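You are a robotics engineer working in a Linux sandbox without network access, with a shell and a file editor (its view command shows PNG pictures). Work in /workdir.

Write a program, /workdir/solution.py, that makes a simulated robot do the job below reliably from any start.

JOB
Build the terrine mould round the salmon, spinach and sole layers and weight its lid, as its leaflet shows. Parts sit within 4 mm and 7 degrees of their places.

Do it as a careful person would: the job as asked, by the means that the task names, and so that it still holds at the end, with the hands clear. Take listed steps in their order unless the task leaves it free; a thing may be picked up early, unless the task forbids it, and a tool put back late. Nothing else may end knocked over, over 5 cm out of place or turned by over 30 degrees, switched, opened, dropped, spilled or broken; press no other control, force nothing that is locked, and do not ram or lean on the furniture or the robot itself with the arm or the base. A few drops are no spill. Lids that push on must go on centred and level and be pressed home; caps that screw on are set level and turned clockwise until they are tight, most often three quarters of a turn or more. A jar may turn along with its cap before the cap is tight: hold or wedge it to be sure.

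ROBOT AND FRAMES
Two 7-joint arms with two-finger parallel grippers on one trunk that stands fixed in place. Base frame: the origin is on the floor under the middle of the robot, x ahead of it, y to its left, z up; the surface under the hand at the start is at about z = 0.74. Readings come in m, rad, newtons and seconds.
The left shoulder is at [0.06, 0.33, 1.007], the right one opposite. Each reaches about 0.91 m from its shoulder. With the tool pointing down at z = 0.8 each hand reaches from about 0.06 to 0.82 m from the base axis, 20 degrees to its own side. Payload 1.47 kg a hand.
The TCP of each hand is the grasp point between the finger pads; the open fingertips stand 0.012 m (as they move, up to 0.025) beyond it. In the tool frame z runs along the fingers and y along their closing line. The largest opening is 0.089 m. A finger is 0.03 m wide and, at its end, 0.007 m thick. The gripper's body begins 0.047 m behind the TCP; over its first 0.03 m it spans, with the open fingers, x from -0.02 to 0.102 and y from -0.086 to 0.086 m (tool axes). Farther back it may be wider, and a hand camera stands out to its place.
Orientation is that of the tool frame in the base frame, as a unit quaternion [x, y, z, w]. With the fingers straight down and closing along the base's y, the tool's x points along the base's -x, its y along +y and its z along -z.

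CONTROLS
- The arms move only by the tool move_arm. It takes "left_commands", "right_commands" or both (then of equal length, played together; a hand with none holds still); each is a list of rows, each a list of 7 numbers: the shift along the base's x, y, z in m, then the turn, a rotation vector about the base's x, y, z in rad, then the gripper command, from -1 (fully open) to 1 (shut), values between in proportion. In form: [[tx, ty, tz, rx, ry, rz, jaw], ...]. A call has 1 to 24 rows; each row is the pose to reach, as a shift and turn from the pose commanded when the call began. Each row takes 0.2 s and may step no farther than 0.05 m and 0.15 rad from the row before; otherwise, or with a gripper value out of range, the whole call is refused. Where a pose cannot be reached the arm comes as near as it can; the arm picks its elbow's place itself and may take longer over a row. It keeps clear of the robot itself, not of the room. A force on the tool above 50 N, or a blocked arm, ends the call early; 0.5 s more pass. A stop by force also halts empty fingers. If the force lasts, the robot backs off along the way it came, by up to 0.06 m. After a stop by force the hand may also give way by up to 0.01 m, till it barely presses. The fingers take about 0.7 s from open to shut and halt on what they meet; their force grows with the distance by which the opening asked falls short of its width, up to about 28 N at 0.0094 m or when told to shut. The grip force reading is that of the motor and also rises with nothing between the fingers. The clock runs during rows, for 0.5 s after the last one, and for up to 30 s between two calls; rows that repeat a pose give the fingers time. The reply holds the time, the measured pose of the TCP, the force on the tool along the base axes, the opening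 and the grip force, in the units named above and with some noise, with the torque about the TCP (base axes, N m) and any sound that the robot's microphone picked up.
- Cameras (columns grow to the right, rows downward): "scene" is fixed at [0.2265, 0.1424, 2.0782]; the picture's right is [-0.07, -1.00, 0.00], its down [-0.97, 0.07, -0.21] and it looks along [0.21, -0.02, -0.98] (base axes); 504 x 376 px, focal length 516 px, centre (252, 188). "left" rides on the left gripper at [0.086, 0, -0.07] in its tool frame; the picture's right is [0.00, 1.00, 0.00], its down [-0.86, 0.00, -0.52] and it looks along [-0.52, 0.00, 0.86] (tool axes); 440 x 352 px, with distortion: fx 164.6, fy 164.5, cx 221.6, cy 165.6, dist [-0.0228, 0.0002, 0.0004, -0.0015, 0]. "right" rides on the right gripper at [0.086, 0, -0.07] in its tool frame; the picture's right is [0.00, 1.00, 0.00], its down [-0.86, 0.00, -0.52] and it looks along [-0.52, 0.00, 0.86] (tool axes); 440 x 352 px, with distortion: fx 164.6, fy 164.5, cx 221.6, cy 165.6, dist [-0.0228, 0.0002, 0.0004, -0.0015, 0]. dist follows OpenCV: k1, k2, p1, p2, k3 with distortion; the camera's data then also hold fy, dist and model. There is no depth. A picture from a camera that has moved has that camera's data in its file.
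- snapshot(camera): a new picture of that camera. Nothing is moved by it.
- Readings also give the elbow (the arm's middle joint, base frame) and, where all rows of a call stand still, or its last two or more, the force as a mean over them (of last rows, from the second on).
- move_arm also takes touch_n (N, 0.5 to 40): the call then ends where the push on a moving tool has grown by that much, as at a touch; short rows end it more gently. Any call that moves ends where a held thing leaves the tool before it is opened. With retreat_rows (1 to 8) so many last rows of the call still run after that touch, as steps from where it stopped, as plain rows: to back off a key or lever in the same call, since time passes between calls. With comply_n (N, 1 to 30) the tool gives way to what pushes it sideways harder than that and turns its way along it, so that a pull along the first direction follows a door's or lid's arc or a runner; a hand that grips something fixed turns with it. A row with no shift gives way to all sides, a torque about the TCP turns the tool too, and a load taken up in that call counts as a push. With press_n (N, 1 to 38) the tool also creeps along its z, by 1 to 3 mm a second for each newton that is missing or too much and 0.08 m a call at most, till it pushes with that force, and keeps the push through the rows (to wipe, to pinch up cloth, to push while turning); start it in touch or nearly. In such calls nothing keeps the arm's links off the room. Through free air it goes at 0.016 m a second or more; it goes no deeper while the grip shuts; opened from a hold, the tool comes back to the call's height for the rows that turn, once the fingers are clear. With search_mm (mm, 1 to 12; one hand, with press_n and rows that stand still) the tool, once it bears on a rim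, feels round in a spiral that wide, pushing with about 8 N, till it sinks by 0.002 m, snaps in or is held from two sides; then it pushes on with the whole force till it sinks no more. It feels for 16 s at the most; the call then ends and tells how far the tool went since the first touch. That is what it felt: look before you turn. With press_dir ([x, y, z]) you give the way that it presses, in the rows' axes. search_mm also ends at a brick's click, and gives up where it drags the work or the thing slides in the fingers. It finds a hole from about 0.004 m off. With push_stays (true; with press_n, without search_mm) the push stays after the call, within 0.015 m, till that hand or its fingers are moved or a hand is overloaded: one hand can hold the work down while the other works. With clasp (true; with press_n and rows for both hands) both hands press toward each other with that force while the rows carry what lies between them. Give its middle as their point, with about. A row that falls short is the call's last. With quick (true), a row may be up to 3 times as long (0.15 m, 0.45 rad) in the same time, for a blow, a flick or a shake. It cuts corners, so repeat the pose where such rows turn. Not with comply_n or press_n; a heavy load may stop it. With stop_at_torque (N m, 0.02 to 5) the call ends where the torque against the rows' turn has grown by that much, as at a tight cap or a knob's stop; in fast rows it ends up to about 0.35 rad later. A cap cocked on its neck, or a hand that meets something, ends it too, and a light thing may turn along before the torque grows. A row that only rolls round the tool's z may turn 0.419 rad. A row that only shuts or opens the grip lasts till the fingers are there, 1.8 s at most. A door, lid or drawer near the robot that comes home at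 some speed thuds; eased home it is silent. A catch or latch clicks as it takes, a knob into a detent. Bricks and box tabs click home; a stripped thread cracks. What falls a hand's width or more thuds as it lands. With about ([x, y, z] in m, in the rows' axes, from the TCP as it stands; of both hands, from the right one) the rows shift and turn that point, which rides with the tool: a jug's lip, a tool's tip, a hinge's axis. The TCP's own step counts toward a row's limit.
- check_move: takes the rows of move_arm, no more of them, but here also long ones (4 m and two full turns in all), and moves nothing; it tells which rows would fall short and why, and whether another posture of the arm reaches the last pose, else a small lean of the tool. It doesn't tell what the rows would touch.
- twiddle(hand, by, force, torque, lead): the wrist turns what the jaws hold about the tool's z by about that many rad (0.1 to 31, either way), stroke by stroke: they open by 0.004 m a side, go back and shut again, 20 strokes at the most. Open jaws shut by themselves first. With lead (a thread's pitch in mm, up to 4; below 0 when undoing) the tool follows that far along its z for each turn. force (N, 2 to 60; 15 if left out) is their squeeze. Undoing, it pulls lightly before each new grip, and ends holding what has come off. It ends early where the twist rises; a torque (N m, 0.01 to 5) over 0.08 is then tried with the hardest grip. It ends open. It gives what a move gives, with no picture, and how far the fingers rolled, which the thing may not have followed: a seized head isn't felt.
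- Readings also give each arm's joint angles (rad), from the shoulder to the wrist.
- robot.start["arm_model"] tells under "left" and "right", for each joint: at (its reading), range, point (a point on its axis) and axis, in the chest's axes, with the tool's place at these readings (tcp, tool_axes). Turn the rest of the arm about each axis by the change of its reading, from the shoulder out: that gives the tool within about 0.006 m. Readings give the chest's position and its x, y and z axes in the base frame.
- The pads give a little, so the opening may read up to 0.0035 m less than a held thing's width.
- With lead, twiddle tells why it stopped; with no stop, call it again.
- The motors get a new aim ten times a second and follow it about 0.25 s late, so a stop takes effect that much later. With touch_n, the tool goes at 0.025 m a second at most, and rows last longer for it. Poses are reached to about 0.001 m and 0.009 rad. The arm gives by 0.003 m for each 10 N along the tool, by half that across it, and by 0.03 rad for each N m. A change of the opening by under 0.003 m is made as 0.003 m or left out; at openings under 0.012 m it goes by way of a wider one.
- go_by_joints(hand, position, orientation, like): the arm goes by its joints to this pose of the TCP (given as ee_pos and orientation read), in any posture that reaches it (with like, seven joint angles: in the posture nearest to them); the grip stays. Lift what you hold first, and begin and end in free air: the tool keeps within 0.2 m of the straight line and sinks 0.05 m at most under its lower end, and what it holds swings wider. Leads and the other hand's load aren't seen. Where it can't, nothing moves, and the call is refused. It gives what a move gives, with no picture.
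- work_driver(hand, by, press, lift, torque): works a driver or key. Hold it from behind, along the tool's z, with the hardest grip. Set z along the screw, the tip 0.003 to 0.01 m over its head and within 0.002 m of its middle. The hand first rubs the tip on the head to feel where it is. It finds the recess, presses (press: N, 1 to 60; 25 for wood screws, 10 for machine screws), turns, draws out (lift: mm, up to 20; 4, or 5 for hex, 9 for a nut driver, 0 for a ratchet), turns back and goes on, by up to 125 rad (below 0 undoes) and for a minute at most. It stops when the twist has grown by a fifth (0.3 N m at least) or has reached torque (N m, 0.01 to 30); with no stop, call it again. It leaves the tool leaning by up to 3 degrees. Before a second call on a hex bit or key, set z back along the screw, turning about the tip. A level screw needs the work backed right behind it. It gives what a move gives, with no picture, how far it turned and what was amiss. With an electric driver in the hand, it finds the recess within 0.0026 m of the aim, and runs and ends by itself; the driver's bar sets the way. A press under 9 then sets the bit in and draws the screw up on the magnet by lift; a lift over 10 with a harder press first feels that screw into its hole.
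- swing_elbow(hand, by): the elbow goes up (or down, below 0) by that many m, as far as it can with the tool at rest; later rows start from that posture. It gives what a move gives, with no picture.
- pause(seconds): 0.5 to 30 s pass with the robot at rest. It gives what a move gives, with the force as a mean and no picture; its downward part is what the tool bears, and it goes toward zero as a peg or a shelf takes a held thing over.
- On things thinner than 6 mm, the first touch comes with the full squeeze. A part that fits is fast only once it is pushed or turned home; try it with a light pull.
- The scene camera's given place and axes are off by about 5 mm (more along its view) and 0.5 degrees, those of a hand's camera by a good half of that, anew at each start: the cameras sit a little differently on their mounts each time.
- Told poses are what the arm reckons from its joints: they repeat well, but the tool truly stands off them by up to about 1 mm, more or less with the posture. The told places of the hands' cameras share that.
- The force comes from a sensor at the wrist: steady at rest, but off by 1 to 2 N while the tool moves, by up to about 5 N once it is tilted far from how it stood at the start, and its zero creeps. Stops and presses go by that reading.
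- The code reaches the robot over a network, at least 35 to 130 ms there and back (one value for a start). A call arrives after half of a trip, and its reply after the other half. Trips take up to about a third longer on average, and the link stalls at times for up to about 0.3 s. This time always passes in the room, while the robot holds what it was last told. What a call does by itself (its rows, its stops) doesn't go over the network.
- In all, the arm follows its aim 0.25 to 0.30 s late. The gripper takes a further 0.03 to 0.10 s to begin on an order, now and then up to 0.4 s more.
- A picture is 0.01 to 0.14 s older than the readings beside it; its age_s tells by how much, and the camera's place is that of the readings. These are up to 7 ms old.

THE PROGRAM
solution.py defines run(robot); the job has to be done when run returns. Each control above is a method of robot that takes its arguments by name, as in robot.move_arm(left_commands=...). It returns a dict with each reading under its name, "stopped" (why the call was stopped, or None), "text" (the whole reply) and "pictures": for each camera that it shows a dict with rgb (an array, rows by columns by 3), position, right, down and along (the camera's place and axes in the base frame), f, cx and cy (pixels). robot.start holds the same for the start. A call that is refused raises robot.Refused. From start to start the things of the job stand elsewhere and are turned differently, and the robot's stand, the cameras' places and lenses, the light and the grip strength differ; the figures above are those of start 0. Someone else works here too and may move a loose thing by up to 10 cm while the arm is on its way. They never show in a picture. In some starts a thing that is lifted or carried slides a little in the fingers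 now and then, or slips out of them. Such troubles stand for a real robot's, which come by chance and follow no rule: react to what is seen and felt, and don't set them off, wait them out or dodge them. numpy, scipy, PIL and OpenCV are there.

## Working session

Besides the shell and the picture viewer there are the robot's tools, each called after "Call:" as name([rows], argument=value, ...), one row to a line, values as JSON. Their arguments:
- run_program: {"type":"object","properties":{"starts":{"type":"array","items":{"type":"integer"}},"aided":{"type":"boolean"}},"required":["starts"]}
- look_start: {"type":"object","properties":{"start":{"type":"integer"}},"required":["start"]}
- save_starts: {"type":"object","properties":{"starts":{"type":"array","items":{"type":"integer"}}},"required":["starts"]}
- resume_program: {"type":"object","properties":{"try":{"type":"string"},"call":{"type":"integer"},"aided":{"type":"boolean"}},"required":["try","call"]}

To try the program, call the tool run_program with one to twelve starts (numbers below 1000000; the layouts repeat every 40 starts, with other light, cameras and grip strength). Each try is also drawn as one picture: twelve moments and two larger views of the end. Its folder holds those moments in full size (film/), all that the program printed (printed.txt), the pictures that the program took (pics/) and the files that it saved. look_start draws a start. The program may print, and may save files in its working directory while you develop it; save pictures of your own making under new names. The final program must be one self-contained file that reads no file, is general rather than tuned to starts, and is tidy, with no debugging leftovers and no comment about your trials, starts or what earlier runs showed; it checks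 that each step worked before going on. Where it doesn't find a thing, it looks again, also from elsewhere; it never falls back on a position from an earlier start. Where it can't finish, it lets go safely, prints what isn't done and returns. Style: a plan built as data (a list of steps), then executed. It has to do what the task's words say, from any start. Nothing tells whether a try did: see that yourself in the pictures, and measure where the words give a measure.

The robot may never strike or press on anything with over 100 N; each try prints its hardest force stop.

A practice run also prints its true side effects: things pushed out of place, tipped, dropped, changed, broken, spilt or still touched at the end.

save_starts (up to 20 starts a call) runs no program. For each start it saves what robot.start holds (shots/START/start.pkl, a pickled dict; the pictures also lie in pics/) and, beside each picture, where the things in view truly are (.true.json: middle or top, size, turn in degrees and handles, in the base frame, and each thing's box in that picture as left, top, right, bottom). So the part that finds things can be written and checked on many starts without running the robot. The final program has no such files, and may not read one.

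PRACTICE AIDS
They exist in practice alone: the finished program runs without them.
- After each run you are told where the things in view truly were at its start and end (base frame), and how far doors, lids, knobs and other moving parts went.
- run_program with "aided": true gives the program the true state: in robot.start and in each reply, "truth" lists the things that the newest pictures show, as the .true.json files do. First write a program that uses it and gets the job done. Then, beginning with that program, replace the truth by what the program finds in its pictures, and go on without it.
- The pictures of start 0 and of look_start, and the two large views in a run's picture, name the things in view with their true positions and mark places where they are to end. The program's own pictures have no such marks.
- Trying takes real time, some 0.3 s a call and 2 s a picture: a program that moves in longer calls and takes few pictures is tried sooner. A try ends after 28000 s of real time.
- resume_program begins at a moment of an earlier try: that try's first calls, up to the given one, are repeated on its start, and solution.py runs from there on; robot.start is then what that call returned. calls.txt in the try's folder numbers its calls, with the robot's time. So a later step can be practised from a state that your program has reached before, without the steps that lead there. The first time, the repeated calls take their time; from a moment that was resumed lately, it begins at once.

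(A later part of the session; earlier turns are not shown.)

```bash
cd /workdir && grep -E 'GAP|TROUBLE|CHOOSE|^locate.*layer|^sight|TOUCH|^slip|INSPECT|settled' runs/035_start230/log.txt | cut -c1-150
```

```text
locate spinach layer [ 547.6 -287.3  752.4] tilt 0 83 0.55
locate sole layer [ 488.6 -274.6  752.6] tilt 0 88 0.65
locate spinach layer [ 547.6 -289.2  754.8] tilt 4 82 0.61
settled 744.0 4.0
locate spinach layer [ 535.4 -289.1  756.2] tilt 1 88 0.53
GAP [-13.  -47.3   3.7] [-13.7  10.6  -4.2]
TROUBLE no grip takes the spinach layer to its place
locate spinach layer [ 535.3 -289.1  756.1] tilt 1 88 0.53
TROUBLE no grip takes the spinach layer to its place
locate spinach layer [ 535.1 -288.8  756.2] tilt 1 88 0.52
TROUBLE no grip takes the spinach layer to its place
locate spinach layer [ 535.1 -288.6  756.1] tilt 1 88 0.5
locate spinach layer [ 536.1 -291.9  749.3] tilt 1 88 0.4
locate spinach layer [ 535.3 -289.3  762.7] tilt 22 -93 0.5
TROUBLE no grip takes the spinach layer to its place
locate spinach layer [ 535.1 -289.4  755.9] tilt 1 88 0.5
TROUBLE no grip takes the spinach layer to its place
locate spinach layer [ 534.9 -289.1  756.3] tilt 0 88 0.49
TROUBLE no grip takes the spinach layer to its place
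locate spinach layer [ 535.4 -289.1  762.8] tilt 22 -93 0.51
locate spinach layer [ 536.3 -291.   751. ] tilt 2 88 0.35
locate spinach layer [ 535.3 -288.9  756.2] tilt 1 88 0.51
TROUBLE no grip takes the spinach layer to its place
locate spinach layer [ 533.4 -287.3  753.3] tilt 11 86 0.52
TROUBLE no grip takes the spinach layer to its place
locate spinach layer [ 535.3 -289.5  763.5] tilt 21 -93 0.55
TROUBLE no grip takes the spinach layer to its place
locate spinach layer [ 535.5 -289.4  762. ] tilt 22 -93 0.52
locate spinach layer [ 536.5 -287.   750.4] tilt 2 89 0.4
locate spinach layer [ 535.4 -289.2  756.1] tilt 1 88 0.5
TROUBLE no grip takes the spinach layer to its place
```

```bash
cd /workdir; ls; ls src src_029; wc -l src/*; cat x_resume.py src/x_resume.py 2>/dev/null; cat build.py
```

```text
b1.py
b2.py
b3.py
ba.pkl
ba.py
build.py
c1.py
c2.pkl
c2.py
c3.py
d1.py
d10.py
d2.py
d3.py
d4.py
d5.pkl
d5.py
d6.pkl
d6.py
d7.py
d8.py
d9.py
dev.py
dims.py
dr.py
e1.py
e2.py
ev.py
explore_lib.py
ik.py
lf.py
lg.py
lint.py
m1.py
mont.py
mv.py
o1
o2
par1.pkl
par2.pkl
pics
q1.py
q10.py
q2.py
q3.py
q4.py
q5.py
q6.py
q7.py
q8.py
q9.py
runs
s1.py
shots
solution.py
src
src_015
src_016
src_019
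src_022
src_026
src_029
start0
sub.py
t1.py
t10.py
t11.py
t12.py
t2.py
t3.py
t4.py
t5.py
t6.py
t7.py
t8.py
t9.py
tab.py
v
w1.py
w2.py
w3.py
w4.py
x_drops.py
x_inject.py
x_resume.py
src:
a_geometry.py
b_parts.py
c_vision.py
d_arm.py
e_grips.py
f_job.py
z_dev.py

src_029:
a_geometry.py
b_parts.py
c_vision.py
d_arm.py
e_grips.py
f_job.py
z_dev.py
  172 src/a_geometry.py
  119 src/b_parts.py
  216 src/c_vision.py
  135 src/d_arm.py
  161 src/e_grips.py
  489 src/f_job.py
   34 src/z_dev.py
 1326 total
_P0 = PLAN[0]; PLAN[:] = PLAN[1:2]
_GAP = 7.5
_loc = Job.locate
def loc2(self, thing, views, area, ways):
    if thing.kind is SALMON:
        thing.place = _P0.places[0]
        return 1.0, self.base.pose @ thing.place
    return _loc(self, thing, views, area, ways)
Job.locate = loc2
_ts = Job.take_stock
def ts2(self):
    global BASE
    keep = BASE; BASE = replace(BASE, shape=BASE.shape + SALMON.shape.at(_P0.places[0]), colour=ANY_COLOUR)
    _ts(self); self.base.kind = BASE = keep
    sp, so = self.every(SPINACH)[0], self.every(SOLE)[0]
    self.find_again(sp, False)
    if _GAP is not None:
        # push the spinach toward the sole with the flat of one finger of the shut hand
        arm = self.arms[1]; self.use(arm)
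        away = so.pose @ level(yaw=0 if (inverse(so.pose) @ sp.pose)[1, 3] > 0 else math.pi)
        x = (inverse(away) @ sp.pose)[0, 3]
        at = lambda y, z, f: away @ level(x, y, z, math.pi * f) @ DOWN
        f = min((0, 1), key=lambda f: reach_cost(arm, at(100, 25, f), 50))
        arm.set_opening(0); arm.travel(at(105, 80, f)); arm.move(at(105, 28, f), 10)
        arm.move(at(72 + _GAP + 7, 28, f), 1.5, touch=6); arm.move(at(105, 28, f), 5); arm.lift(80, 20)
        self.find_again(sp, False)
    LOG('GAP', (inverse(so.pose) @ sp.pose)[:3, 3], turn_of(inverse(so.pose) @ sp.pose) * 1e3)
Job.take_stock = ts2
import glob,sys
final=sys.argv[1:]==['final']
s=''.join(open(f).read() for f in sorted(glob.glob('/workdir/src/[a-y]_*.py')))
if final: s=''.join(l for l in s.splitlines(True) if not l.rstrip().endswith('# DEV'))
else:
    for f in sys.argv[1:]: s+='\n'+open(f).read()
    s+=open('/workdir/src/z_dev.py').read()
compile(s,'solution.py','exec')
open('/workdir/solution.py','w').write(s); print(len(s.splitlines()),'lines')
```

```bash
cd /workdir; cat src/f_job.py
```

```text
# ---------------------------------------------------------------- the job

COUNTER = (240, 880, -460, 500)
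SURVEY = ((380, 220, 0.5, 0.0), (550, 200, 0.5, 0.0), (660, 150, math.pi, 0.4))   # x, y to the arm's side, roll, lean
NUDGES = ((0, 0), (0, 0), (0.7, 0), (-0.7, 0), (0, 0.7), (0, -0.7), (1.5, 0), (-1.5, 0), (0, 1.4), (0, -1.4))


def half_turns(pose):
    return round(heading(pose) / math.pi) * math.pi


def square(centre, half):
    return centre[0] - half, centre[0] + half, centre[1] - half, centre[1] + half


def resting_spread(thing, shift):
    """How far a thing may be from where it was seen. A clamp, or a thing that was disturbed, may rest askew on something."""
    kind = thing.kind
    height, tilt = (2.5, 0.06) if kind is CLAMP else (1.0, 0.03) if thing.disturbed else (0.4, 0.003)
    unturned = kind is WEIGHT and thing.pose[2, 2] > 0.9
    return shift, shift, height, tilt, tilt, 1e-4 if unturned else shift / np.ptp(kind.shape.places[:, 0]) * 2


def rests(kind, heights, tilt=(0, 0, 0)):
    """The ways in which a thing may lie at these heights, as poses over the origin."""
    poses = [frame(turn=tilt) @ frame(turn=(fall, 0, 0)) @ frame(-kind.shape.middle) for fall in (0, *kind.falls)]
    return [raised(pose, height - apply(pose, kind.shape.places)[:, 2].min()) for pose in poses for height in heights]


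def plausibility(places, others):
    """Falls from 1 as a thing sinks into the counter or into others, or, lying flat, borrows their edges."""
    heights = places[:, 2]
    free = others.distance(places[heights > heights.mean()]) > (5 if np.ptp(heights) < 10 else 0.5)
    return free.mean() / (1 + 0.1 * max(TABLE - 0.5 - heights.min(), 0))


def misfit(thing, seat):
    """How far the thing is from the seat: along the seat's x, y and z, and its turn."""
    error = inverse(seat) @ thing.pose
    yaw = 0.0 if thing.kind is WEIGHT else wrapped(heading(error), math.pi)
    return np.array([*error[:3, 3], math.hypot(yaw, math.acos(min(error[2, 2], 1)))])


class Job:
    def __init__(self, robot):
        self.arms = [Arm(robot, name) for name in ("left", "right")]
        self.things = []
        self.base = None

    def every(self, kind):
        return [thing for thing in self.things if thing.kind is kind]

    def besides(self, *things):
        return [other for other in self.things if other not in things]

    def screen(self, *things):
        """What may hide these things."""
        return union(other.shape for other in self.besides(*things) if other.kind not in (RACK, TRAY))

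    def built(self):
        return [thing for thing in self.things if thing.place is not None]

    def mould(self):
        return union(thing.shape for thing in self.built())

    def nearest(self, spot):
        return min(self.arms, key=lambda arm: np.linalg.norm(spot - arm.shoulder))

    def use(self, arm):
        for other in self.arms:
            if other is not arm:
                other.park()

    # ------------------------------------------------------------ finding things

    def survey(self):
        views = []
        for arm in self.arms:
            self.use(arm)
            for x, y, roll, lean in SURVEY:
                arm.travel(arm.over(x, y * arm.side, 985, roll, lean))
                views.append(arm.look())
        return views

    def look_around(self, arm, spot, height):
        self.use(arm)
        arm.set_opening(WIDEST)
        views = []
        for roll in (0.6, 2.4, 4.2):
            pose = arm.over(*spot[:2], height, roll) @ level(-20, 45)
            pose = level(*unit(arm.wrist(pose)[:2]) * min(arm.slack(pose) - 35, 0)) @ pose
            (arm.move if views else arm.travel)(pose)
            views.append(arm.look())
        return views

    def locate(self, thing, views, area, ways):
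        """The best match for the thing in the area, starting from these ways of lying: how good it is, and its pose."""
        kind, screen, best = thing.kind, self.screen(thing), (0.0, thing.pose)
        guesses = [guess for rest in ways for guess in itertools.islice(search(kind, rest, views, area, screen), 3)]
        for count, (score, guess) in enumerate(sorted(guesses, key=lambda guess: -guess[0])):
            if count >= (10 if thing.disturbed else 4) and best[0] > 0.45:
                break
            starts = [(guess, 5 if kind is LONG_WALL else 3, 0.0)] if abs(guess[2, :3]).max() > 0.999 else []
            if thing.disturbed:
                starts.append((fit(kind.shape, guess, views, screen, (4, 4, 4, 0.13, 0.13, 0.06))[0], 2, 0.025))
            for pose, shift, doubt in starts:
                pose, share = fit(kind.shape, pose, views, screen, resting_spread(replace(thing, pose=pose), shift))
                merit = share * score ** 0.25 * plausibility(apply(pose, kind.shape.places), screen) - doubt
                best = max(best, (merit, pose), key=lambda match: match[0])
                LOG('  candidate', count, kind.name, apply(pose, kind.shape.middle), 'tilt %.0f' % np.degrees(np.arccos(min(pose[2, 2], 1))), doubt, round(score, 2), round(share, 2), round(merit, 2))  # DEV
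        LOG('locate', kind.name, apply(best[1], kind.shape.middle), 'tilt %.0f' % np.degrees(np.arccos(min(best[1][2, 2], 1))), round(np.degrees(heading(best[1]))), round(best[0], 2))  # DEV
        return best

    def calibrate(self, arm, survey):
        """Corrects where the camera sits on the hand, from pictures of the base."""
        views = self.look_around(arm, self.base.pose[:3, 3], 885) + [view for view in survey if view.arm is arm]
        matches = []
        for shift in ((0, 0), (4, 0), (-4, 0), (0, 4), (0, -4)):
            arm.mount = CAMERA_MOUNT
            pose, share = fit(BASE.shape, self.base.pose @ level(*shift), views, Shape(), (5, 5, 0.3, 0.002, 0.002, 0.04),
                              mount_spread=(2.5, 2.5, 4, 0.005, 0.005, 0.005))
            matches.append((pose, share, arm.mount))
        self.base.pose, share, arm.mount = max(matches, key=lambda match: match[1])
        LOG('calibrate', arm.name, self.base.pose[:3, 3], round(share, 2), (inverse(CAMERA_MOUNT) @ arm.mount)[:3, 3], turn_of(inverse(CAMERA_MOUNT) @ arm.mount) * 1e3)  # DEV
        return share > 0.55

    def take_stock(self):
        self.base = Thing(BASE, level(z=TABLE), level())
        self.things = [self.base]
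        for _ in range(3):
            views = self.survey()
            _, self.base.pose = next(search(BASE, level(z=TABLE), views, COUNTER, Shape()))
            if all(self.calibrate(arm, views) for arm in self.arms[::-1]):
                break
        else:
            raise Trouble("the base was not found")
        for kind in (TRAY, SALMON, SPINACH, SOLE, RACK, CLAMP, CLAMP, WEIGHT, WEIGHT, LID):
            thing = Thing(kind, level(z=TABLE))
            area = square(self.every(TRAY)[0].pose[:2, 3], 110) if kind in LAYERS else COUNTER
            _, thing.pose = self.locate(thing, views, area, rests(kind, [kind.foot]))
            self.things.append(thing)
            if kind is RACK:
                self.find_walls(thing, views)

    def find_walls(self, rack, views):
        """The rack looks much the same from each side; the walls that stand in it tell how it is turned."""
        loaded = RACK.shape + union(wall.shape.at(slot) for wall, slot in RACK_SLOTS)
        rack.pose, _ = best_fit(loaded, [rack.pose @ level(yaw=k * SQUARE) for k in range(4)], views, self.screen(rack),
                                resting_spread(rack, 3))
        LOG('rack', rack.pose[:3, 3], round(np.degrees(heading(rack.pose))), _)  # DEV
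        self.things += [Thing(wall, rack.pose @ slot) for wall, slot in RACK_SLOTS]

    def find_near(self, thing, pose):
        kind, spot = thing.kind, apply(pose, thing.kind.shape.middle)
        heights = {TABLE, TABLE + 9, TABLE + 18, kind.foot, self.mould().places[:, 2].max()}
        heights |= {TABLE + step.places[0][2, 3] for step in PLAN if step.kind is kind}
        askew = [rest for tilt in ((0.3, 0, 0), (0, 0.3, 0)) for rest in rests(kind, [TABLE, TABLE + 9], tilt)]
        views = self.look_around(self.nearest(spot), spot, HIGH)
        return self.locate(thing, views, square(spot, 130), rests(kind, heights) + askew)

    def find_again(self, thing, widely):
        """Looks round the place where the thing was last known and, if that leaves doubt, over the whole counter."""
        thing.disturbed = True
        score, pose = self.find_near(thing, thing.pose)
        if widely or score < 0.42:
            _, guess = self.locate(thing, self.survey(), COUNTER, rests(thing.kind, [TABLE]))
            far = self.find_near(thing, guess)
            score, pose = far if far[0] > score + 0.1 else (score, pose)
        if score < 0.3:
            raise Trouble(f"the {thing.kind.name} was not found")
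        thing.evidence = 0.33 if np.linalg.norm((pose - thing.pose)[:3, 3]) < 4 else 0.45
        thing.pose = raised(pose, max(TABLE - apply(pose, thing.kind.shape.places)[:, 2].min(), 0))
        self.settle(thing)

    def settle(self, thing):
        """A thing that seems nearly upright, with nothing under it to hold it askew, stands level."""
        places, others = thing.kind.shape.places, union(other.shape for other in self.besides(thing))
        for foot in (TABLE, thing.kind.foot):
            pose = level(*thing.shape.middle[:2], foot, heading(thing.pose))
            stray = abs(apply(pose, places) - apply(thing.pose, places)).max()
            if stray < 6 and others.distance(apply(raised(pose, 1.5), places)).min() > 0.5:
                thing.pose, thing.disturbed = pose, False
                LOG('settled', foot, round(stray, 1))  # DEV
                return

    def find_mould(self):
        """Makes sure where the base stands, with all that is built on it."""
        spot = self.base.pose[:3, 3]
        views = self.look_around(self.nearest(spot), spot, HIGH)
        with contextlib.suppress(Trouble):
            return self.sight_mould(views, 3)
        kind = Kind("mould", self.mould().at(inverse(self.base.pose)), ANY_COLOUR)
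        for _, pose in itertools.islice(search(kind, level(z=TABLE), views, square(spot, 140), Shape()), 4):
            with contextlib.suppress(Trouble):
                return self.sight_mould(views, 3, pose @ level(yaw=half_turns(inverse(pose) @ self.base.pose)))
        raise Trouble("the mould was not found")

    def sight(self, thing, views, spread):
        """Corrects a loose thing's pose from near pictures, of which the last has to show it."""
        kind, screen = thing.kind, self.screen(thing)
        pose, share = fit(kind.shape, thing.pose, views, screen, spread)
        if not views[1:]:   # the sides of a long thing match even where its ends do not
            along = best_fit(kind.shape, [thing.pose @ level(shift) for shift in (-22, -11, 11, 22)], views, screen, spread)
            pose = along[0] if along[1] > max(share + 0.15, 0.85) else pose
        _, share = fit(kind.shape, pose, views[-1:], screen, resting_spread(thing, 0.3))
        LOG('sight', kind.name, pose[:3, 3], pose[:3, 3] - thing.pose[:3, 3], turn_of(pose @ inverse(thing.pose)) * 1e3, round(share, 2))  # DEV
        if share < thing.evidence - (0.07 if views[1:] else 0):
            raise Trouble(f"the {kind.name} is not where it was")
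        thing.pose = pose

    def sight_mould(self, views, shift, guess=None):
        """Corrects the pose of the base with all that is built on it."""
        before = self.base.pose
        guess = level(*before[:2, 3], TABLE, heading(before)) if guess is None else guess
        pose, share = fit(self.mould().at(inverse(before)), guess, views, self.screen(*self.built()),
                          (shift, shift, 0.6, 0.002, 0.002, shift / 150))
        LOG('mould', pose[:3, 3], (inverse(before) @ pose)[:3, 3], turn_of(inverse(before) @ pose) * 1e3, round(share, 2))  # DEV
        if share < 0.4:
            raise Trouble("the mould is not where it was")
        for thing in self.built():
            thing.pose = pose @ inverse(before) @ thing.pose

    def sight_load(self, thing, grip, view):
        """Where the thing is, which may have slid down in the fingers. Returns by how much."""
        shape, pose = thing.kind.held or thing.kind.shape, view.tool @ inverse(grip.tool)
        drops = np.arange(-3, grip.hold.depth, 0.5)
        scores = slide_scores(shape, pose, view, self.screen(thing), drops)
        slide = drops[np.argmax(scores + 0.06 * (abs(drops) < 1))]
        LOG('load', thing.kind.name, slide, '%.2f/%.2f' % (scores.max(), scores[abs(drops - slide) > 2.5].max()))  # DEV
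        slide = slide if slide > 1.2 else 0.0
        thing.pose = raised(pose, -slide)
        return slide

    # ------------------------------------------------------------ handling things

    def choose(self, step):
        """The next part of the step, its place and its grips, such that the other part can follow."""
        loose = [thing for thing in self.every(step.kind) if thing.place is None]
        free = [place for place in step.places if not any(thing.place is place for thing in self.things)]
        lift = max(step.entries, default=0) + 14
        moves = list(itertools.product(loose, free))
        astray = [(thing, place) for thing, place in moves if np.linalg.norm(misfit(thing, self.base.pose @ place)[:2]) < 20]
        plans = [astray[:1]] if astray else [zip(loose, places) for places in itertools.permutations(free)]
        plans = [[(thing, place, choose_grips(self.arms, thing, self.besides(thing), self.base.pose @ place, lift))
                  for thing, place in plan] for plan in plans]
        plan = min(plans, key=lambda moves: sum(effort(chosen) for _, _, chosen in moves))
        thing, place, chosen = min(plan, key=lambda move: effort(move[2]))
        for grip in chosen: LOG('\nCHOOSE', thing.kind.name, thing.pose[:3, 3], place[:3, 3], grip.arm.name, 'cost %.1f' % grip.cost, 'tilt %.0f' % np.degrees(np.arcsin((inverse(grip.hold.face) @ grip.tool)[2, 0])), 'depth', grip.hold.depth, 'room', grip.hold.room, grip.hold.shove, 'lean', grip.hold.lean, 'at', grip.hold.face[:3, 3])  # DEV
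        return thing, place, chosen

    def clear_height(self, load, start, goal, ignored=()):
        """How high the TCP has to be for the load, given in the tool frame, to pass over what lies between two poses."""
        way = np.linspace(start[:2, 3], goal[:2, 3], 20)
        places = union(other.shape for other in self.besides(*ignored)).places
        passed = np.linalg.norm(places[:, None, :2] - way, axis=2).min(1) < 125
        hang = max((pose[2, 3] - apply(pose, load.places)[:, 2]).max() for pose in (start, goal))
        return places[passed, 2].max(initial=TABLE) + hang + 24

    def pick(self, thing, grip):
        """Looks at the thing from above, and takes it."""
        arm = grip.arm
        self.use(arm)
        arm.set_opening(grip.hold.width + grip.hold.room)
        tool = grip.taking(thing.pose)
        aside = (thing.shape.middle - (tool @ CAMERA_MOUNT)[:3, 3])[:2]
        overhead = level(*unit(aside) * np.clip(np.linalg.norm(aside) - 30, 0, 60)) @ tool
        overhead = arm.across(thing.pose, tool[2, 3]) if thing.kind in LAYERS else overhead
        height = max(self.clear_height(hand(arm.asked), tool, overhead) - tool[2, 3], 60)
        arm.travel(arm.within_reach(raised(overhead, height)))
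        view = arm.look()
        self.sight(thing, [view], resting_spread(thing, 4))
        arm.move(raised(grip.taking(thing.pose), height))
        self.take(thing, grip, view)

    def take(self, thing, grip, view):
        """Looks at the thing again from close by, and shuts the fingers on it."""
        arm, hold = grip.arm, grip.hold
        arm.move(grip.taking(thing.pose, hold.depth + 6), 15)
        self.sight(thing, [view, arm.look()], resting_spread(thing, 0.6))
        touched = arm.move(grip.taking(thing.pose, 3), 3, touch=3)
        if touched or not hold.feel and arm.move(grip.taking(thing.pose), 1.5, touch=3):
            thing.barred += (arm.pose[:3, 1],)
            raise Trouble(f"the hand met something beside the {thing.kind.name}")
        if hold.feel and arm.move(grip.taking(thing.pose, -6), 0.6, touch=1.5):
            arm.lift(fingertip(hold.width) - fingertip(arm.opening), 1.5)
        arm.set_opening(hold.squeeze)
        thing.disturbed, grip.origin, grip.opening = True, arm.aimed, arm.opening
        self.check_hold(thing, grip)
        slip = inverse(arm.look().tool @ inverse(grip.tool) @ hold.face) @ thing.pose @ hold.face
        LOG('slip', slip[:3, 3], turn_of(slip) * 1e3, 'w %.1f/%.1f' % (arm.opening, arm.squeeze))  # DEV
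        along_pads = frame(slip[:3, 3] * (1, 0, 1), turn_of(slip) * (0, 1, 0))
        grip.tool = hold.face @ inverse(along_pads) @ inverse(hold.face) @ grip.tool

    def hand_over(self, thing, giver, taker, place):
        """The taker gets the thing out of the giver's fingers, and brings it upright."""
        spot, upright = thing.shape.middle, self.base.pose @ place @ taker.flip
        giver.arm.lift(20, 7)
        self.check_hold(thing, giver)
        helper = Thing(Kind("hand", hand(giver.hold.width), ANY_COLOUR), meeting(giver, taker) @ giver.tool)
        self.things.append(helper)
        try:
            giver.arm.travel(helper.pose)
            self.check_hold(thing, giver)
            helper.pose, thing.pose = giver.arm.pose, giver.part()
            taker.arm.set_opening(taker.hold.width + taker.hold.room)
            taker.arm.travel(taker.taking(thing.pose, 70))
            view = taker.arm.look()
            self.sight(thing, [view], (2.5, 2.5, 2.5, 0.07, 0.07, 0.07))
            self.take(thing, taker, view)
        except Trouble:
            self.let_go(taker)
            taker.arm.park()
            giver.arm.travel(raised(giver.origin, 150))
            raise
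        finally:
            self.things.remove(helper)
        self.let_go(giver)
        giver.arm.park()
        taker.origin = level(*spot[:2], TABLE, heading(upright)) @ taker.tool
        taker.arm.travel(raised(upright @ taker.tool, 150))
        taker.opening = taker.arm.opening

    def check_hold(self, thing, grip):
        if abs(grip.arm.opening - grip.hold.width + 0.8) > 2.5 or grip.arm.squeeze < 1.5:
            raise Trouble(f"the {thing.kind.name} is not in the fingers")
        if grip.arm.opening < 0.92 * grip.opening:
            raise Trouble(f"the {thing.kind.name} has slid to the fingertips")

    def carry(self, thing, grip, goal):
        """Takes the thing over what is on its way, and down to the goal."""
        arm = grip.arm
        load = hand(arm.opening) + thing.kind.shape.at(inverse(grip.tool))
        height = max(self.clear_height(load, arm.pose, goal, [thing]), goal[2, 3], arm.pose[2, 3] + 25)
        arm.lift(20, 7)
        self.check_hold(thing, grip)
        arm.rise(height)
        arm.move(raised(goal, height - goal[2, 3]), 30)
        if height > goal[2, 3] + 2:
            arm.move(goal, 15)
        self.check_hold(thing, grip)

    def aim(self, thing, grip, step, place, shift):
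        """From one picture of both: the seat on the mould, and how far the held thing has slid."""
        view = grip.arm.look()
        slide = self.sight_load(thing, grip, view)
        self.sight_mould([view], shift)
        mouth, strays = np.array([0, 0, max(step.entries, default=0.0)]), []
        for guide in self.every(step.guides):
            guide.pose, _ = fit(guide.kind.shape, guide.pose, [view], self.screen(guide), (0.5, 0.5, 0.2, 0.002, 0.002, 0.003))
            flip = level(yaw=half_turns(inverse(self.base.pose @ guide.place) @ guide.pose))
            strays.append(apply(guide.pose @ flip @ inverse(guide.place) @ place, mouth) - apply(self.base.pose @ place, mouth))
            LOG('guide', misfit(guide, self.base.pose @ guide.place) * (1, 1, 1, 1e3), round(_, 2))  # DEV
        stray = np.mean(strays, axis=0)[:2] if strays else (0, 0)
        base = level(*self.base.pose[:3, 3], heading(self.base.pose))
        return level(*stray) @ base @ place, slide

    def insert(self, thing, grip, step, place):
        """Brings the held thing down through each narrow opening till it stands on its seat."""
        arm, entries = grip.arm, step.entries or (0,)

        def lower(height, stride, offset, touch=2.5):
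            touched = arm.move(seat @ raised(offset, height + slide) @ grip.flip @ grip.tool, stride, touch)
            self.check_hold(thing, grip)
            return touched

        def reached():
            return (inverse(seat) @ grip.part())[2, 3] - slide

        self.carry(thing, grip, raised(self.base.pose @ place @ grip.flip @ grip.tool, entries[0] + 24))
        seat, slide = self.aim(thing, grip, step, place, 3)
        for entry, following in zip(entries, entries[1:] + (None,)):
            for nudge in NUDGES:
                offset = level(*nudge) @ (step.sidle[0] if following else level())
                lower(entry + 6, 4, offset)
                seat, slide = self.aim(thing, grip, step, place, 1)
                touched = lower(entry + 3, 1.5, offset)
                touched = touched or entry and lower(entry - 3.5, 0.7, offset)
                touched = touched or following and lower(following + 6, 3, offset)
                LOG('entry', entry, nudge, touched, 'height %.1f' % reached())  # DEV
                if not touched or not entry or reached() < 2:
                    break
                arm.lift(5, 2.5)
            else:
                raise Trouble(f"the {thing.kind.name} does not go in")
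            if following and step.sidle[1:]:
                seat, slide = self.aim(thing, grip, step, place, 1)
                for offset in step.sidle[1:]:
                    lower(following + 6, 0.7, offset, touch=6)
        floor = max(grip.hold.short - slide, -3) if grip.hold.short else -3
        touched = touched or reached() > max(floor, 0) + 4 and lower(max(floor, 0) + 3, 3, offset, touch=4)
        touched = touched or lower(floor, 0.7, offset, touch=1.5)
        LOG('seat', touched, 'height %.1f' % reached())  # DEV
        if reached() + slide > grip.hold.depth + 3:
            raise Trouble(f"the {thing.kind.name} sticks")
        thing.pose = raised(grip.part(), -slide)

    def let_go(self, grip):
        arm, grip.origin = grip.arm, None
        arm.set_opening(max(grip.hold.width + 12, arm.asked))
        out = (grip.part() @ grip.hold.face)[:3, 2]
        arm.move(level(*out * 25) @ arm.aimed, 8)
        arm.move(level(*out * 35) @ arm.aimed, 20)

    def back_off(self, thing, grip):
        """Puts the thing back if it is still held, and takes the hand away."""
        if grip.origin is not None:
            grip.opening = 0.0
            with contextlib.suppress(Trouble):
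                self.check_hold(thing, grip)
                if np.linalg.norm((grip.arm.pose - grip.origin)[:2, 3]) > 3:
                    self.carry(thing, grip, raised(grip.origin, 40))
                grip.arm.move(grip.origin, 1.5, touch=2.5)
            thing.pose = grip.part()
        self.let_go(grip)

    def measure(self, thing, place, views):
        """Sets the pose of a thing that was let go over its place. Returns the share of its edges that are seen."""
        kind, screen = thing.kind, self.screen(thing)
        pose, drops = level(*thing.pose[:2, 3], TABLE + place[2, 3], heading(thing.pose)), np.arange(-26, 1.0)
        scores = sum(slide_scores(kind.shape, pose, view, screen, drops) for view in views)
        spread = (1.5, 1.5, 0.6, 0.03 if kind is LONG_WALL else 0.006, 0.006, 1e-4 if kind is WEIGHT else 0.02)
        starts = [raised(pose, -drop) for drop in {0, drops[scores.argmax()]}]
        thing.pose, share = best_fit(kind.shape, starts, views, screen, spread)
        LOG('INSPECT', thing.kind.name, round(share, 2), misfit(thing, self.base.pose @ place) * (1, 1, 1, 1e3), 'top %.1f' % apply(inverse(self.base.pose @ place) @ thing.pose, np.array([0, 0, 74]))[1] if kind is LONG_WALL else '', drops[scores.argmax()], '%.2f/%.2f' % (scores.max(), scores[abs(drops - drops[scores.argmax()]) > 2.5].max()))  # DEV
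        return share

    def inspect(self, thing, arm, step, place):
        """Looks along and across the mould to see that the thing sits in its place, and its fellow still does."""
        views = [arm.look()]
        height = max(self.clear_height(hand(arm.opening), arm.pose, arm.across(self.base.pose, HIGH)), TABLE + 130)
        arm.rise(height)
        arm.move(arm.across(self.base.pose, height))
        views.append(arm.look())
        self.sight_mould(views, 1)
        fellows = [(other, other.place) for other in self.every(LONG_WALL) if step.kind is LONG_WALL and other.place is not None]
        for other, place in [(thing, place)] + fellows:
            if self.measure(other, place, views) < other.evidence:
                raise Trouble(f"the {other.kind.name} is not seen in its place")
            other.place = place if all(abs(misfit(other, self.base.pose @ place)) < step.tolerance) else None

    def do(self, step):
        """Takes each part of the step to its place. After trouble it looks afresh and tries again."""
        missing, doubts = None, 0
        for _ in range(10):
            grip = None
            try:
                if missing:
                    self.find_mould()
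                    self.find_again(missing, widely=doubts % 3 == 0)
                    missing = None
                thing, place, chosen = self.choose(step)
                if not chosen:
                    missing = thing
                    raise Trouble(f"no grip takes the {step.kind.name} to its place")
                grip, *takers = chosen
                self.pick(thing, grip)
                for taker in takers:
                    self.hand_over(thing, grip, taker, place)
                    grip = taker
                self.insert(thing, grip, step, place)
                self.let_go(grip)
                self.inspect(thing, grip.arm, step, place)
            except Trouble as trouble:
                print("Once more:", trouble)
                LOG('TROUBLE', trouble)  # DEV
                doubts += 1
                if grip:
                    missing = thing if thing.place is None else None
                    with contextlib.suppress(Trouble):
                        self.back_off(thing, grip)
            if all(other.place is not None for other in self.every(step.kind)):
                return
        raise Trouble(f"the {step.kind.name} does not get to its place")


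def run(robot):
    job, left = Job(robot), list(PLAN)
    try:
        job.take_stock()
        while left:
            job.do(left[0])
            del left[0]
        print("The mould is built.")
    except Trouble as reason:
        print(f"Stopped, as {reason}. Not done:", ", ".join(step.kind.name for step in left))
    for arm in job.arms:
        with contextlib.suppress(Trouble):
            arm.park()
```

```bash
cd /workdir; cat src/b_parts.py src/e_grips.py
```

```text
# ---------------------------------------------------------------- the parts and the plan

@dataclass(frozen=True, eq=False)
class Hold:
    """A way to take a part between the pads."""
    face: np.ndarray      # on the part: top and middle of the gripped faces, z up, y along the closing line
    width: float
    depth: float          # how far the fingertips reach down from there
    room: float = 20.0    # how much wider the fingers are as they come
    squeeze: float = 0.0  # the opening asked
    cost: float = 0.0
    short: float = 0.0    # how far over its seat the part has to be let go
    feel: bool = False    # whether the fingertips go on down to what the part lies on
    lean: float = 0.0     # how far the fingers come in askew, and so tip the part as they shut
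    shove: float = 0.0    # how far a finger may push aside what lies next to the part


@dataclass(frozen=True, eq=False)
class Kind:
    name: str
    shape: Shape          # the origin is the middle of its foot
    colour: tuple         # log of red/green, blue/green and brightness against the counter; then their spreads
    holds: tuple = ()
    foot: float = TABLE   # height of what it stands on at first
    turns: int = 2        # in how many turns about its z it looks the same
    sketch: Shape = None  # the edges to search for, where they differ from the shape's
    held: Shape = None    # its shape in the fingers, where that differs
    falls: tuple = ()     # the turns about its x in which it may lie, other than upright
    rescues: tuple = ()   # holds by which one hand takes it from there and offers it to the other


def sideways(x, y, z, yaw=0.0):
    """The faces for holds from either side of a part."""
    return [frame((x, y * side, z), (-side * SQUARE, 0, 0)) @ level(yaw=yaw) for side in (1, -1)]


def layer(name, colour):
    holds = tuple(Hold(level(z=17), 48, depth, room, 44.5, cost + more, shove=shove) for depth, cost in ((14.5, 0), (10.5, 2))
                  for room, shove, more in ((13, 0, 0), (8, 0, 0.6), (4.5, 0, 1.1), (2.5, 0, 1.6), (2.5, 5, 8)))
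    return Kind(name, box(0, 0, 68, 24, 0, 17, rounding=2.2), colour, holds, TABLE + 4,
                held=box(0, 0, 68, 23.3, 0, 17, rounding=2.2))


CREAM, STEEL = (0, -0.03, 0.2, 0.06, 0.07, 0.25), (0, 0, 0.2, 0.08, 0.1, 0.6)
ANY_COLOUR = (0, 0, 0, 1, 1, 2)
SALMON = layer("salmon layer", (0.36, -0.29, -0.15, 0.15, 0.13, 0.3))
SPINACH = layer("spinach layer", (-0.22, -0.37, -0.78, 0.12, 0.15, 0.35))
SOLE = layer("sole layer", CREAM)
BASE = Kind("base", box(0, 0, 105, 50, 0, 8) + box(0, 0, 68, 26.4, 8, 18) + pair(box(0, 36.5, 62, 4.5, 8, 18))
            + pair(box(96, 0, 4, 41, 8, 18)), CREAM)
RIBS = pair(union(box(x, y, 1.5, 2, 0, 74) for x in (70.2, 78.8) for y in (-4, 4)))
LONG_WALL = Kind("long wall", box(0, 0, 91, 2, 0, 74) + RIBS, STEEL,
                 tuple(Hold(level(x, z=74), 4, depth, cost=abs(x) / 8 + cost, short=depth - 11)
                       for x in (0, -25, 25, -45, 45) for depth, cost in ((17, 0), (11, 20))),
                 TABLE + 8, sketch=box(0, 0, 91, 2, 0, 74), falls=(SQUARE / 2, SQUARE),
                 rescues=tuple(Hold(face, 74, depth, 14, cost=cost, feel=depth < 7) for x in (-45, -25, 0, 25, 45)
                               for face in sideways(x, 2, 37) for depth, cost in ((12, 0), (6, 2))))
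END_WALL = Kind("end wall", box(0, 0, 26, 2, 0, 74), STEEL,
                (Hold(level(z=74), 4, 23, short=12), Hold(level(z=74), 4, 11, cost=20),
                 Hold(level(z=74, yaw=SQUARE), 52, 15, 10, cost=7, short=16.5),
                 *(Hold(level(x, z=74), 4, 15, cost=22, short=16) for x in (-14, 14))),
                TABLE + 8, falls=(SQUARE / 2, SQUARE),
                rescues=tuple(Hold(face, width, depth, 9, cost=cost + more, feel=depth < 8)
                              for width, cost, place in
                              [(52, abs(z - 37) / 12, (0, 2, z, SQUARE)) for z in (-2, 8, 22, 37, 52, 66, 76)]
                              + [(74, abs(x) / 7, (x, 2, 37)) for x in (-28, -20, 20, 28)]
                              for face in sideways(*place) for depth, more in ((12, 0), (7, 2), (3.6, 5))))
CLAMP = Kind("clamp", box(0, 0, 39, 6, 22.5, 34, rounding=1.2) + pair(box(35.5, 0, 3.5, 2, 0, 22.5)),
             (-0.27, 0.38, -0.45, 0.14, 0.17, 0.35),
             (*(Hold(level(z=34), 12, depth, cost=cost + 60 * abs(lean), lean=lean)
                for depth, cost in ((21, 0), (14, 3)) for lean in (0, -0.08, 0.08, -0.16, 0.16)),
              Hold(level(z=34, yaw=SQUARE), 78, 18, 10.8, cost=7),
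              *(Hold(level(x, z=34), 12, 10, cost=12) for x in (-20, 20))),
             falls=(SQUARE, math.pi),
             rescues=(*(Hold(face, 78, 10, 10.8) for face in sideways(0, 6, 24, SQUARE)),
                      *(Hold(face, 11.5, 8, 12, cost=3) for x in (-14, 14) for face in sideways(x, 6, 28.25)),
                      Hold(DOWN @ level(yaw=SQUARE), 78, 19, 10.8),
                      *(Hold(level(x, z=22.5) @ DOWN, 12, 8, 12, cost=3) for x in (-14, 14))))
LID = Kind("lid", box(0, 0, 66.5, 25, 0, 10) + box(0, 0, 4, 15, 10, 38) + pair(cylinder(37.5, 0, 4, 10, 30, 12)), CREAM,
           (Hold(level(z=38, yaw=SQUARE), 8, 24),))
WEIGHT = Kind("weight", cylinder(0, 0, 19, 0, 30), (0, 0.03, -1.1, 0.08, 0.08, 0.4),
              tuple(Hold(level(z=30, yaw=k * math.pi / 8), 38, depth, 16, cost=cost)
                    for k in range(8) for depth, cost in ((23, 0), (16, 3), (9, 8))),
              turns=16, falls=(SQUARE,),
              rescues=tuple(Hold(face, width, depth, 14, cost=cost) for width, yaw, depth, cost in
                            ((30, 0, 27, 0), (38, SQUARE, 27, 0), (30, 0, 14, 3)) for face in sideways(0, 19, 15, yaw)))
RACK_SLOTS = ((LONG_WALL, level(0, 24, 8)), (LONG_WALL, level(0, 72, 8)),
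              (END_WALL, level(45, -24, 8)), (END_WALL, level(-45, -24, 8)))
RACK = Kind("rack", box(0, 0, 100, 95, 0, 8) + union(box(x, y, 12, 9.5, 8, 20) for x in (-45, 45) for y in (-24, 24, 72))
            + union(box(x, -72, 42, 9.5, 8, 20) for x in (-53, 53)), (0.18, -0.27, -0.5, 0.07, 0.09, 0.3), turns=1,
            sketch=box(0, 0, 100, 95, 0, 8) + union((kind.sketch or kind.shape).at(slot) for kind, slot in RACK_SLOTS))
TRAY = Kind("tray", box(0, 0, 90, 125, 0, 4) + pair(box(88, 0, 2, 125, 4, 9) + box(0, 123, 86, 2, 4, 9)),
            (-0.15, 0.25, -0.9, 0.15, 0.2, 0.4), sketch=box(0, 0, 90, 125, 0, 9))


@dataclass(frozen=True, eq=False)
class Step:
    kind: Kind
    places: tuple                  # on the base
    entries: tuple = ()            # heights over its place at which the part meets a narrow opening
    guides: Kind = None            # the parts that form that opening
    tolerance: tuple = (2.5, 2.5, 2.0, 0.05)   # along its x, y and z, and its turn
    sidle: tuple = (level(),)      # offsets from its place: the first for the way down, the others before the last entry


LAYERS = (SALMON, SPINACH, SOLE)
# A long wall comes down clear of the layers; then its rib hooks round their ends and draws them into line.
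HOOK = (level(3, 2.5), level(3, 0.2, yaw=-0.031), level(-0.5, 0.2, yaw=-0.031))
PLAN = [
    Step(SALMON, (level(z=18),), tolerance=(1.5, 1.2, 2.5, 0.02)),
    Step(SPINACH, (level(z=35),), tolerance=(1.5, 1.2, 2.5, 0.02)),
    Step(SOLE, (level(z=52),), tolerance=(1.5, 1.2, 2.5, 0.02)),
    Step(LONG_WALL, (level(0, 29.1, 8), level(0, -29.1, 8, math.pi)), entries=(61, 10), tolerance=(2, 2, 2, 0.028), sidle=HOOK),
    Step(END_WALL, (level(74.5, 0, 8, SQUARE), level(-74.5, 0, 8, SQUARE)), entries=(74,), guides=LONG_WALL),
    Step(CLAMP, (level(74.5, 0, 60, SQUARE), level(-74.5, 0, 60, SQUARE)), entries=(22,), guides=LONG_WALL),
    Step(LID, (level(z=69),), entries=(25, 13), guides=LONG_WALL),
    Step(WEIGHT, (level(37.5, 0, 79), level(-37.5, 0, 79)), entries=(20,), guides=LID),
]

# ---------------------------------------------------------------- choosing a grip

MEETING = (430, 0, 985)   # where one hand passes a part to the other
TILTS = np.radians(np.arange(-55, 56, 5))   # of the tool, about the closing line


@dataclass(eq=False)
class Thing:
    kind: Kind
    pose: np.ndarray
    place: np.ndarray = None   # where it belongs on the base, once it is there
    disturbed: bool = False
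    evidence: float = 0.45     # the share of its edges that a picture has to show; less once a doubt proved idle
    barred: tuple = ()         # the closing lines with which the hand met something on its way to it

    @property
    def shape(self):
        return self.kind.shape.at(self.pose)


@dataclass(eq=False)
class Grip:
    cost: float
    arm: Arm
    hold: Hold
    tool: np.ndarray            # the tool's pose on the part
    flip: np.ndarray = None     # the part's turn on its place
    origin: np.ndarray = None   # the tool's pose for putting the part back, while it holds on
    opening: float = 0.0        # as the fingers shut on the part

    def taking(self, pose, out=0.0):
        """The tool's pose for taking the part at that pose, or so far out from it."""
        face = self.hold.face
        return pose @ face @ frame(turn=(self.hold.lean, 0, 0)) @ level(z=out) @ inverse(face) @ self.tool

    def coming(self):
        """The open hand, in the part's frame."""
        return hand(self.hold.width + self.hold.room).at(self.tool)

    def part(self):
        return self.arm.pose @ inverse(self.tool)


@functools.cache
def hand(opening):
    """The whole gripper with its camera and the wrist, in the tool frame."""
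    return fingers(min(opening, WIDEST)) + HAND_BODY


def tool_on(hold, flipped, tilt):
    """The tool's pose on the part, leaning about the closing line, with the pads' bearing centred on the faces."""
    turn = level(yaw=math.pi * flipped) @ frame(turn=(0, tilt, 0)) @ DOWN
    pad = np.array(list(itertools.product(np.linspace(-15, 15, 31), [0], fingertip(hold.width) - np.arange(30))))
    pad = apply(turn, pad)
    height = -hold.depth - pad[:, 2].min()
    return hold.face @ level(-pad[pad[:, 2] + height < 0, 0].mean(), 0, height) @ turn


def reach_cost(arm, pose, lift):
    slack = min(arm.slack(pose), arm.slack(raised(pose, lift)))
    if slack < 3 or not 0.35 < arm.roll(pose) < 2 * math.pi - 0.35 or pose[2, 2] > -0.55:
        return math.inf
    return max(25 - slack, 0) / 8 + 4 * math.acos(-max(pose[2, 2], -1)) ** 1.5


def corners_of(shape):
    return np.vstack([solid[2] for solid in shape.solids])


def nearness_cost(gripper, obstacle):
    finger_gap, body_gap = (min(part.distance(obstacle.places).min(), obstacle.distance(corners_of(part)).min())
                            for part in (Shape(gripper.solids[:-2]), Shape(gripper.solids[-2:])))
    return math.inf if finger_gap < 0.8 or body_gap < 3 else max(5 - finger_gap, 0) / 3 + max(15 - body_gap, 0) / 4


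def crowding_cost(gripper, pose, things):
    """Grows as the gripper nears the counter, the things on it, or the leaflet that leans behind them."""
    gripper = gripper.at(pose)
    if corners_of(gripper)[:, 2].min() < TABLE + 0.5:
        return math.inf
    near = [thing.shape for thing in things if np.linalg.norm(thing.pose[:2, 3] - pose[:2, 3]) < 300]
    back = max([pose[0, 3]] + [thing.pose[0, 3] for thing in things if abs(thing.pose[1, 3] - pose[1, 3]) < 150])
    beyond = (corners_of(Shape(gripper.solids[-2:])) - (back, 0, TABLE)) @ (1, 0, -0.7)
    return (nearness_cost(gripper, union(near)) if near else 0) + (max(beyond.max() + 25, 0) / 30) ** 2


def grips(arms, thing, others, seat=None, lift=0.0, handed=False):
    """Yields, best first, the grips that bring the thing down on the seat from that height.

    They take it as it lies, unless it is handed to them. Without a seat they are the grips for handing it over.
    """
    kind, queue, known, used = thing.kind, [], {}, set()
    flips = [level(yaw=2 * math.pi * k / kind.turns) for k in range(kind.turns)]
    for hold, flipped, tilt in itertools.product(kind.rescues if seat is None else kind.holds, (0, 1), TILTS):
        if hold.lean if handed else (thing.pose @ hold.face)[2, 2] < 0.5:
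            continue
        tool = tool_on(hold, flipped, tilt)
        if hand(hold.width + hold.room).distance(apply(inverse(tool), kind.shape.places)).min() < min(hold.room / 3, 2):
            continue
        for arm in arms:
            cost = hold.cost + (0 if handed else reach_cost(arm, Grip(0, arm, hold, tool).taking(thing.pose), 50))
            for flip in (flips[:1] if seat is None else flips) if cost < math.inf else ():
                more = 20 * abs(tilt) if seat is None else reach_cost(arm, seat @ flip @ tool, lift)
                queue.append((cost + more, len(queue), False, Grip(cost + more, arm, hold, tool, flip)))

    def crowding(opening, pose):
        key = (opening, pose.round(2).tobytes())
        return known[key] if key in known else known.setdefault(key, crowding_cost(hand(opening), pose, others))

    heapq.heapify(queue)
    while queue and queue[0][0] < math.inf:
        _, number, checked, grip = heapq.heappop(queue)
        if id(grip.tool) in used:
            continue
        if checked:
            used.add(id(grip.tool))
            yield grip
        else:
            hold = grip.hold
            if not handed:
                pose = grip.taking(thing.pose)
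                grip.cost += crowding(hold.width + hold.room - 2 * hold.shove, pose)
                grip.cost += sum(3 for line in thing.barred if line @ pose[:3, 1] > 0.85)
            if seat is not None and grip.cost < math.inf:
                grip.cost += crowding(hold.width + 12, raised(seat @ grip.flip, hold.short) @ grip.tool)
            heapq.heappush(queue, (grip.cost, number, True, grip))


def hand_overs(one, other, thing, others, seat, lift):
    """Yields grips for the one hand to take the thing and for the other to bring it to the seat."""
    takers = []
    for giver in itertools.islice(grips([one], thing, others), 60):
        takers = takers or list(itertools.islice(grips([other], thing, others, seat, lift, handed=True), 250))
        giving = giver.coming()
        for taker in takers:
            nearness = nearness_cost(taker.coming(), giving)
            if nearness < math.inf:
                yield [giver, replace(taker, cost=taker.cost + nearness)]
                break


def choose_grips(arms, thing, others, seat, lift):
    """The grip that takes the thing to the seat; else a giver's and a taker's; else none."""
    for grip in grips(arms, thing, others, seat, lift):
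        return [grip]
    pairs = [both for one, other in itertools.permutations(arms)
             for both in itertools.islice(hand_overs(one, other, thing, others, seat, lift), 6)]
    return min(pairs, key=effort, default=[])


def effort(chosen):
    return sum(grip.cost + 30 for grip in chosen) if chosen else 1e3


def meeting(giver, taker):
    """The part's pose in the air, with each hand coming from its own side and from above."""
    one, two = giver.tool[:3, 2], taker.tool[:3, 2]
    axes = [unit(two - one) * giver.arm.side, unit(one + two + 0.2 * taker.tool[:3, 0] * (one @ two < -0.9))]
    turn = frame(turn=Rotation.align_vectors([(0, 1, 0), (0, 0, -1)], axes, weights=(10, 1))[0].as_rotvec())
    return frame(MEETING) @ turn @ frame(-(giver.tool + taker.tool)[:3, 3] / 2)
```

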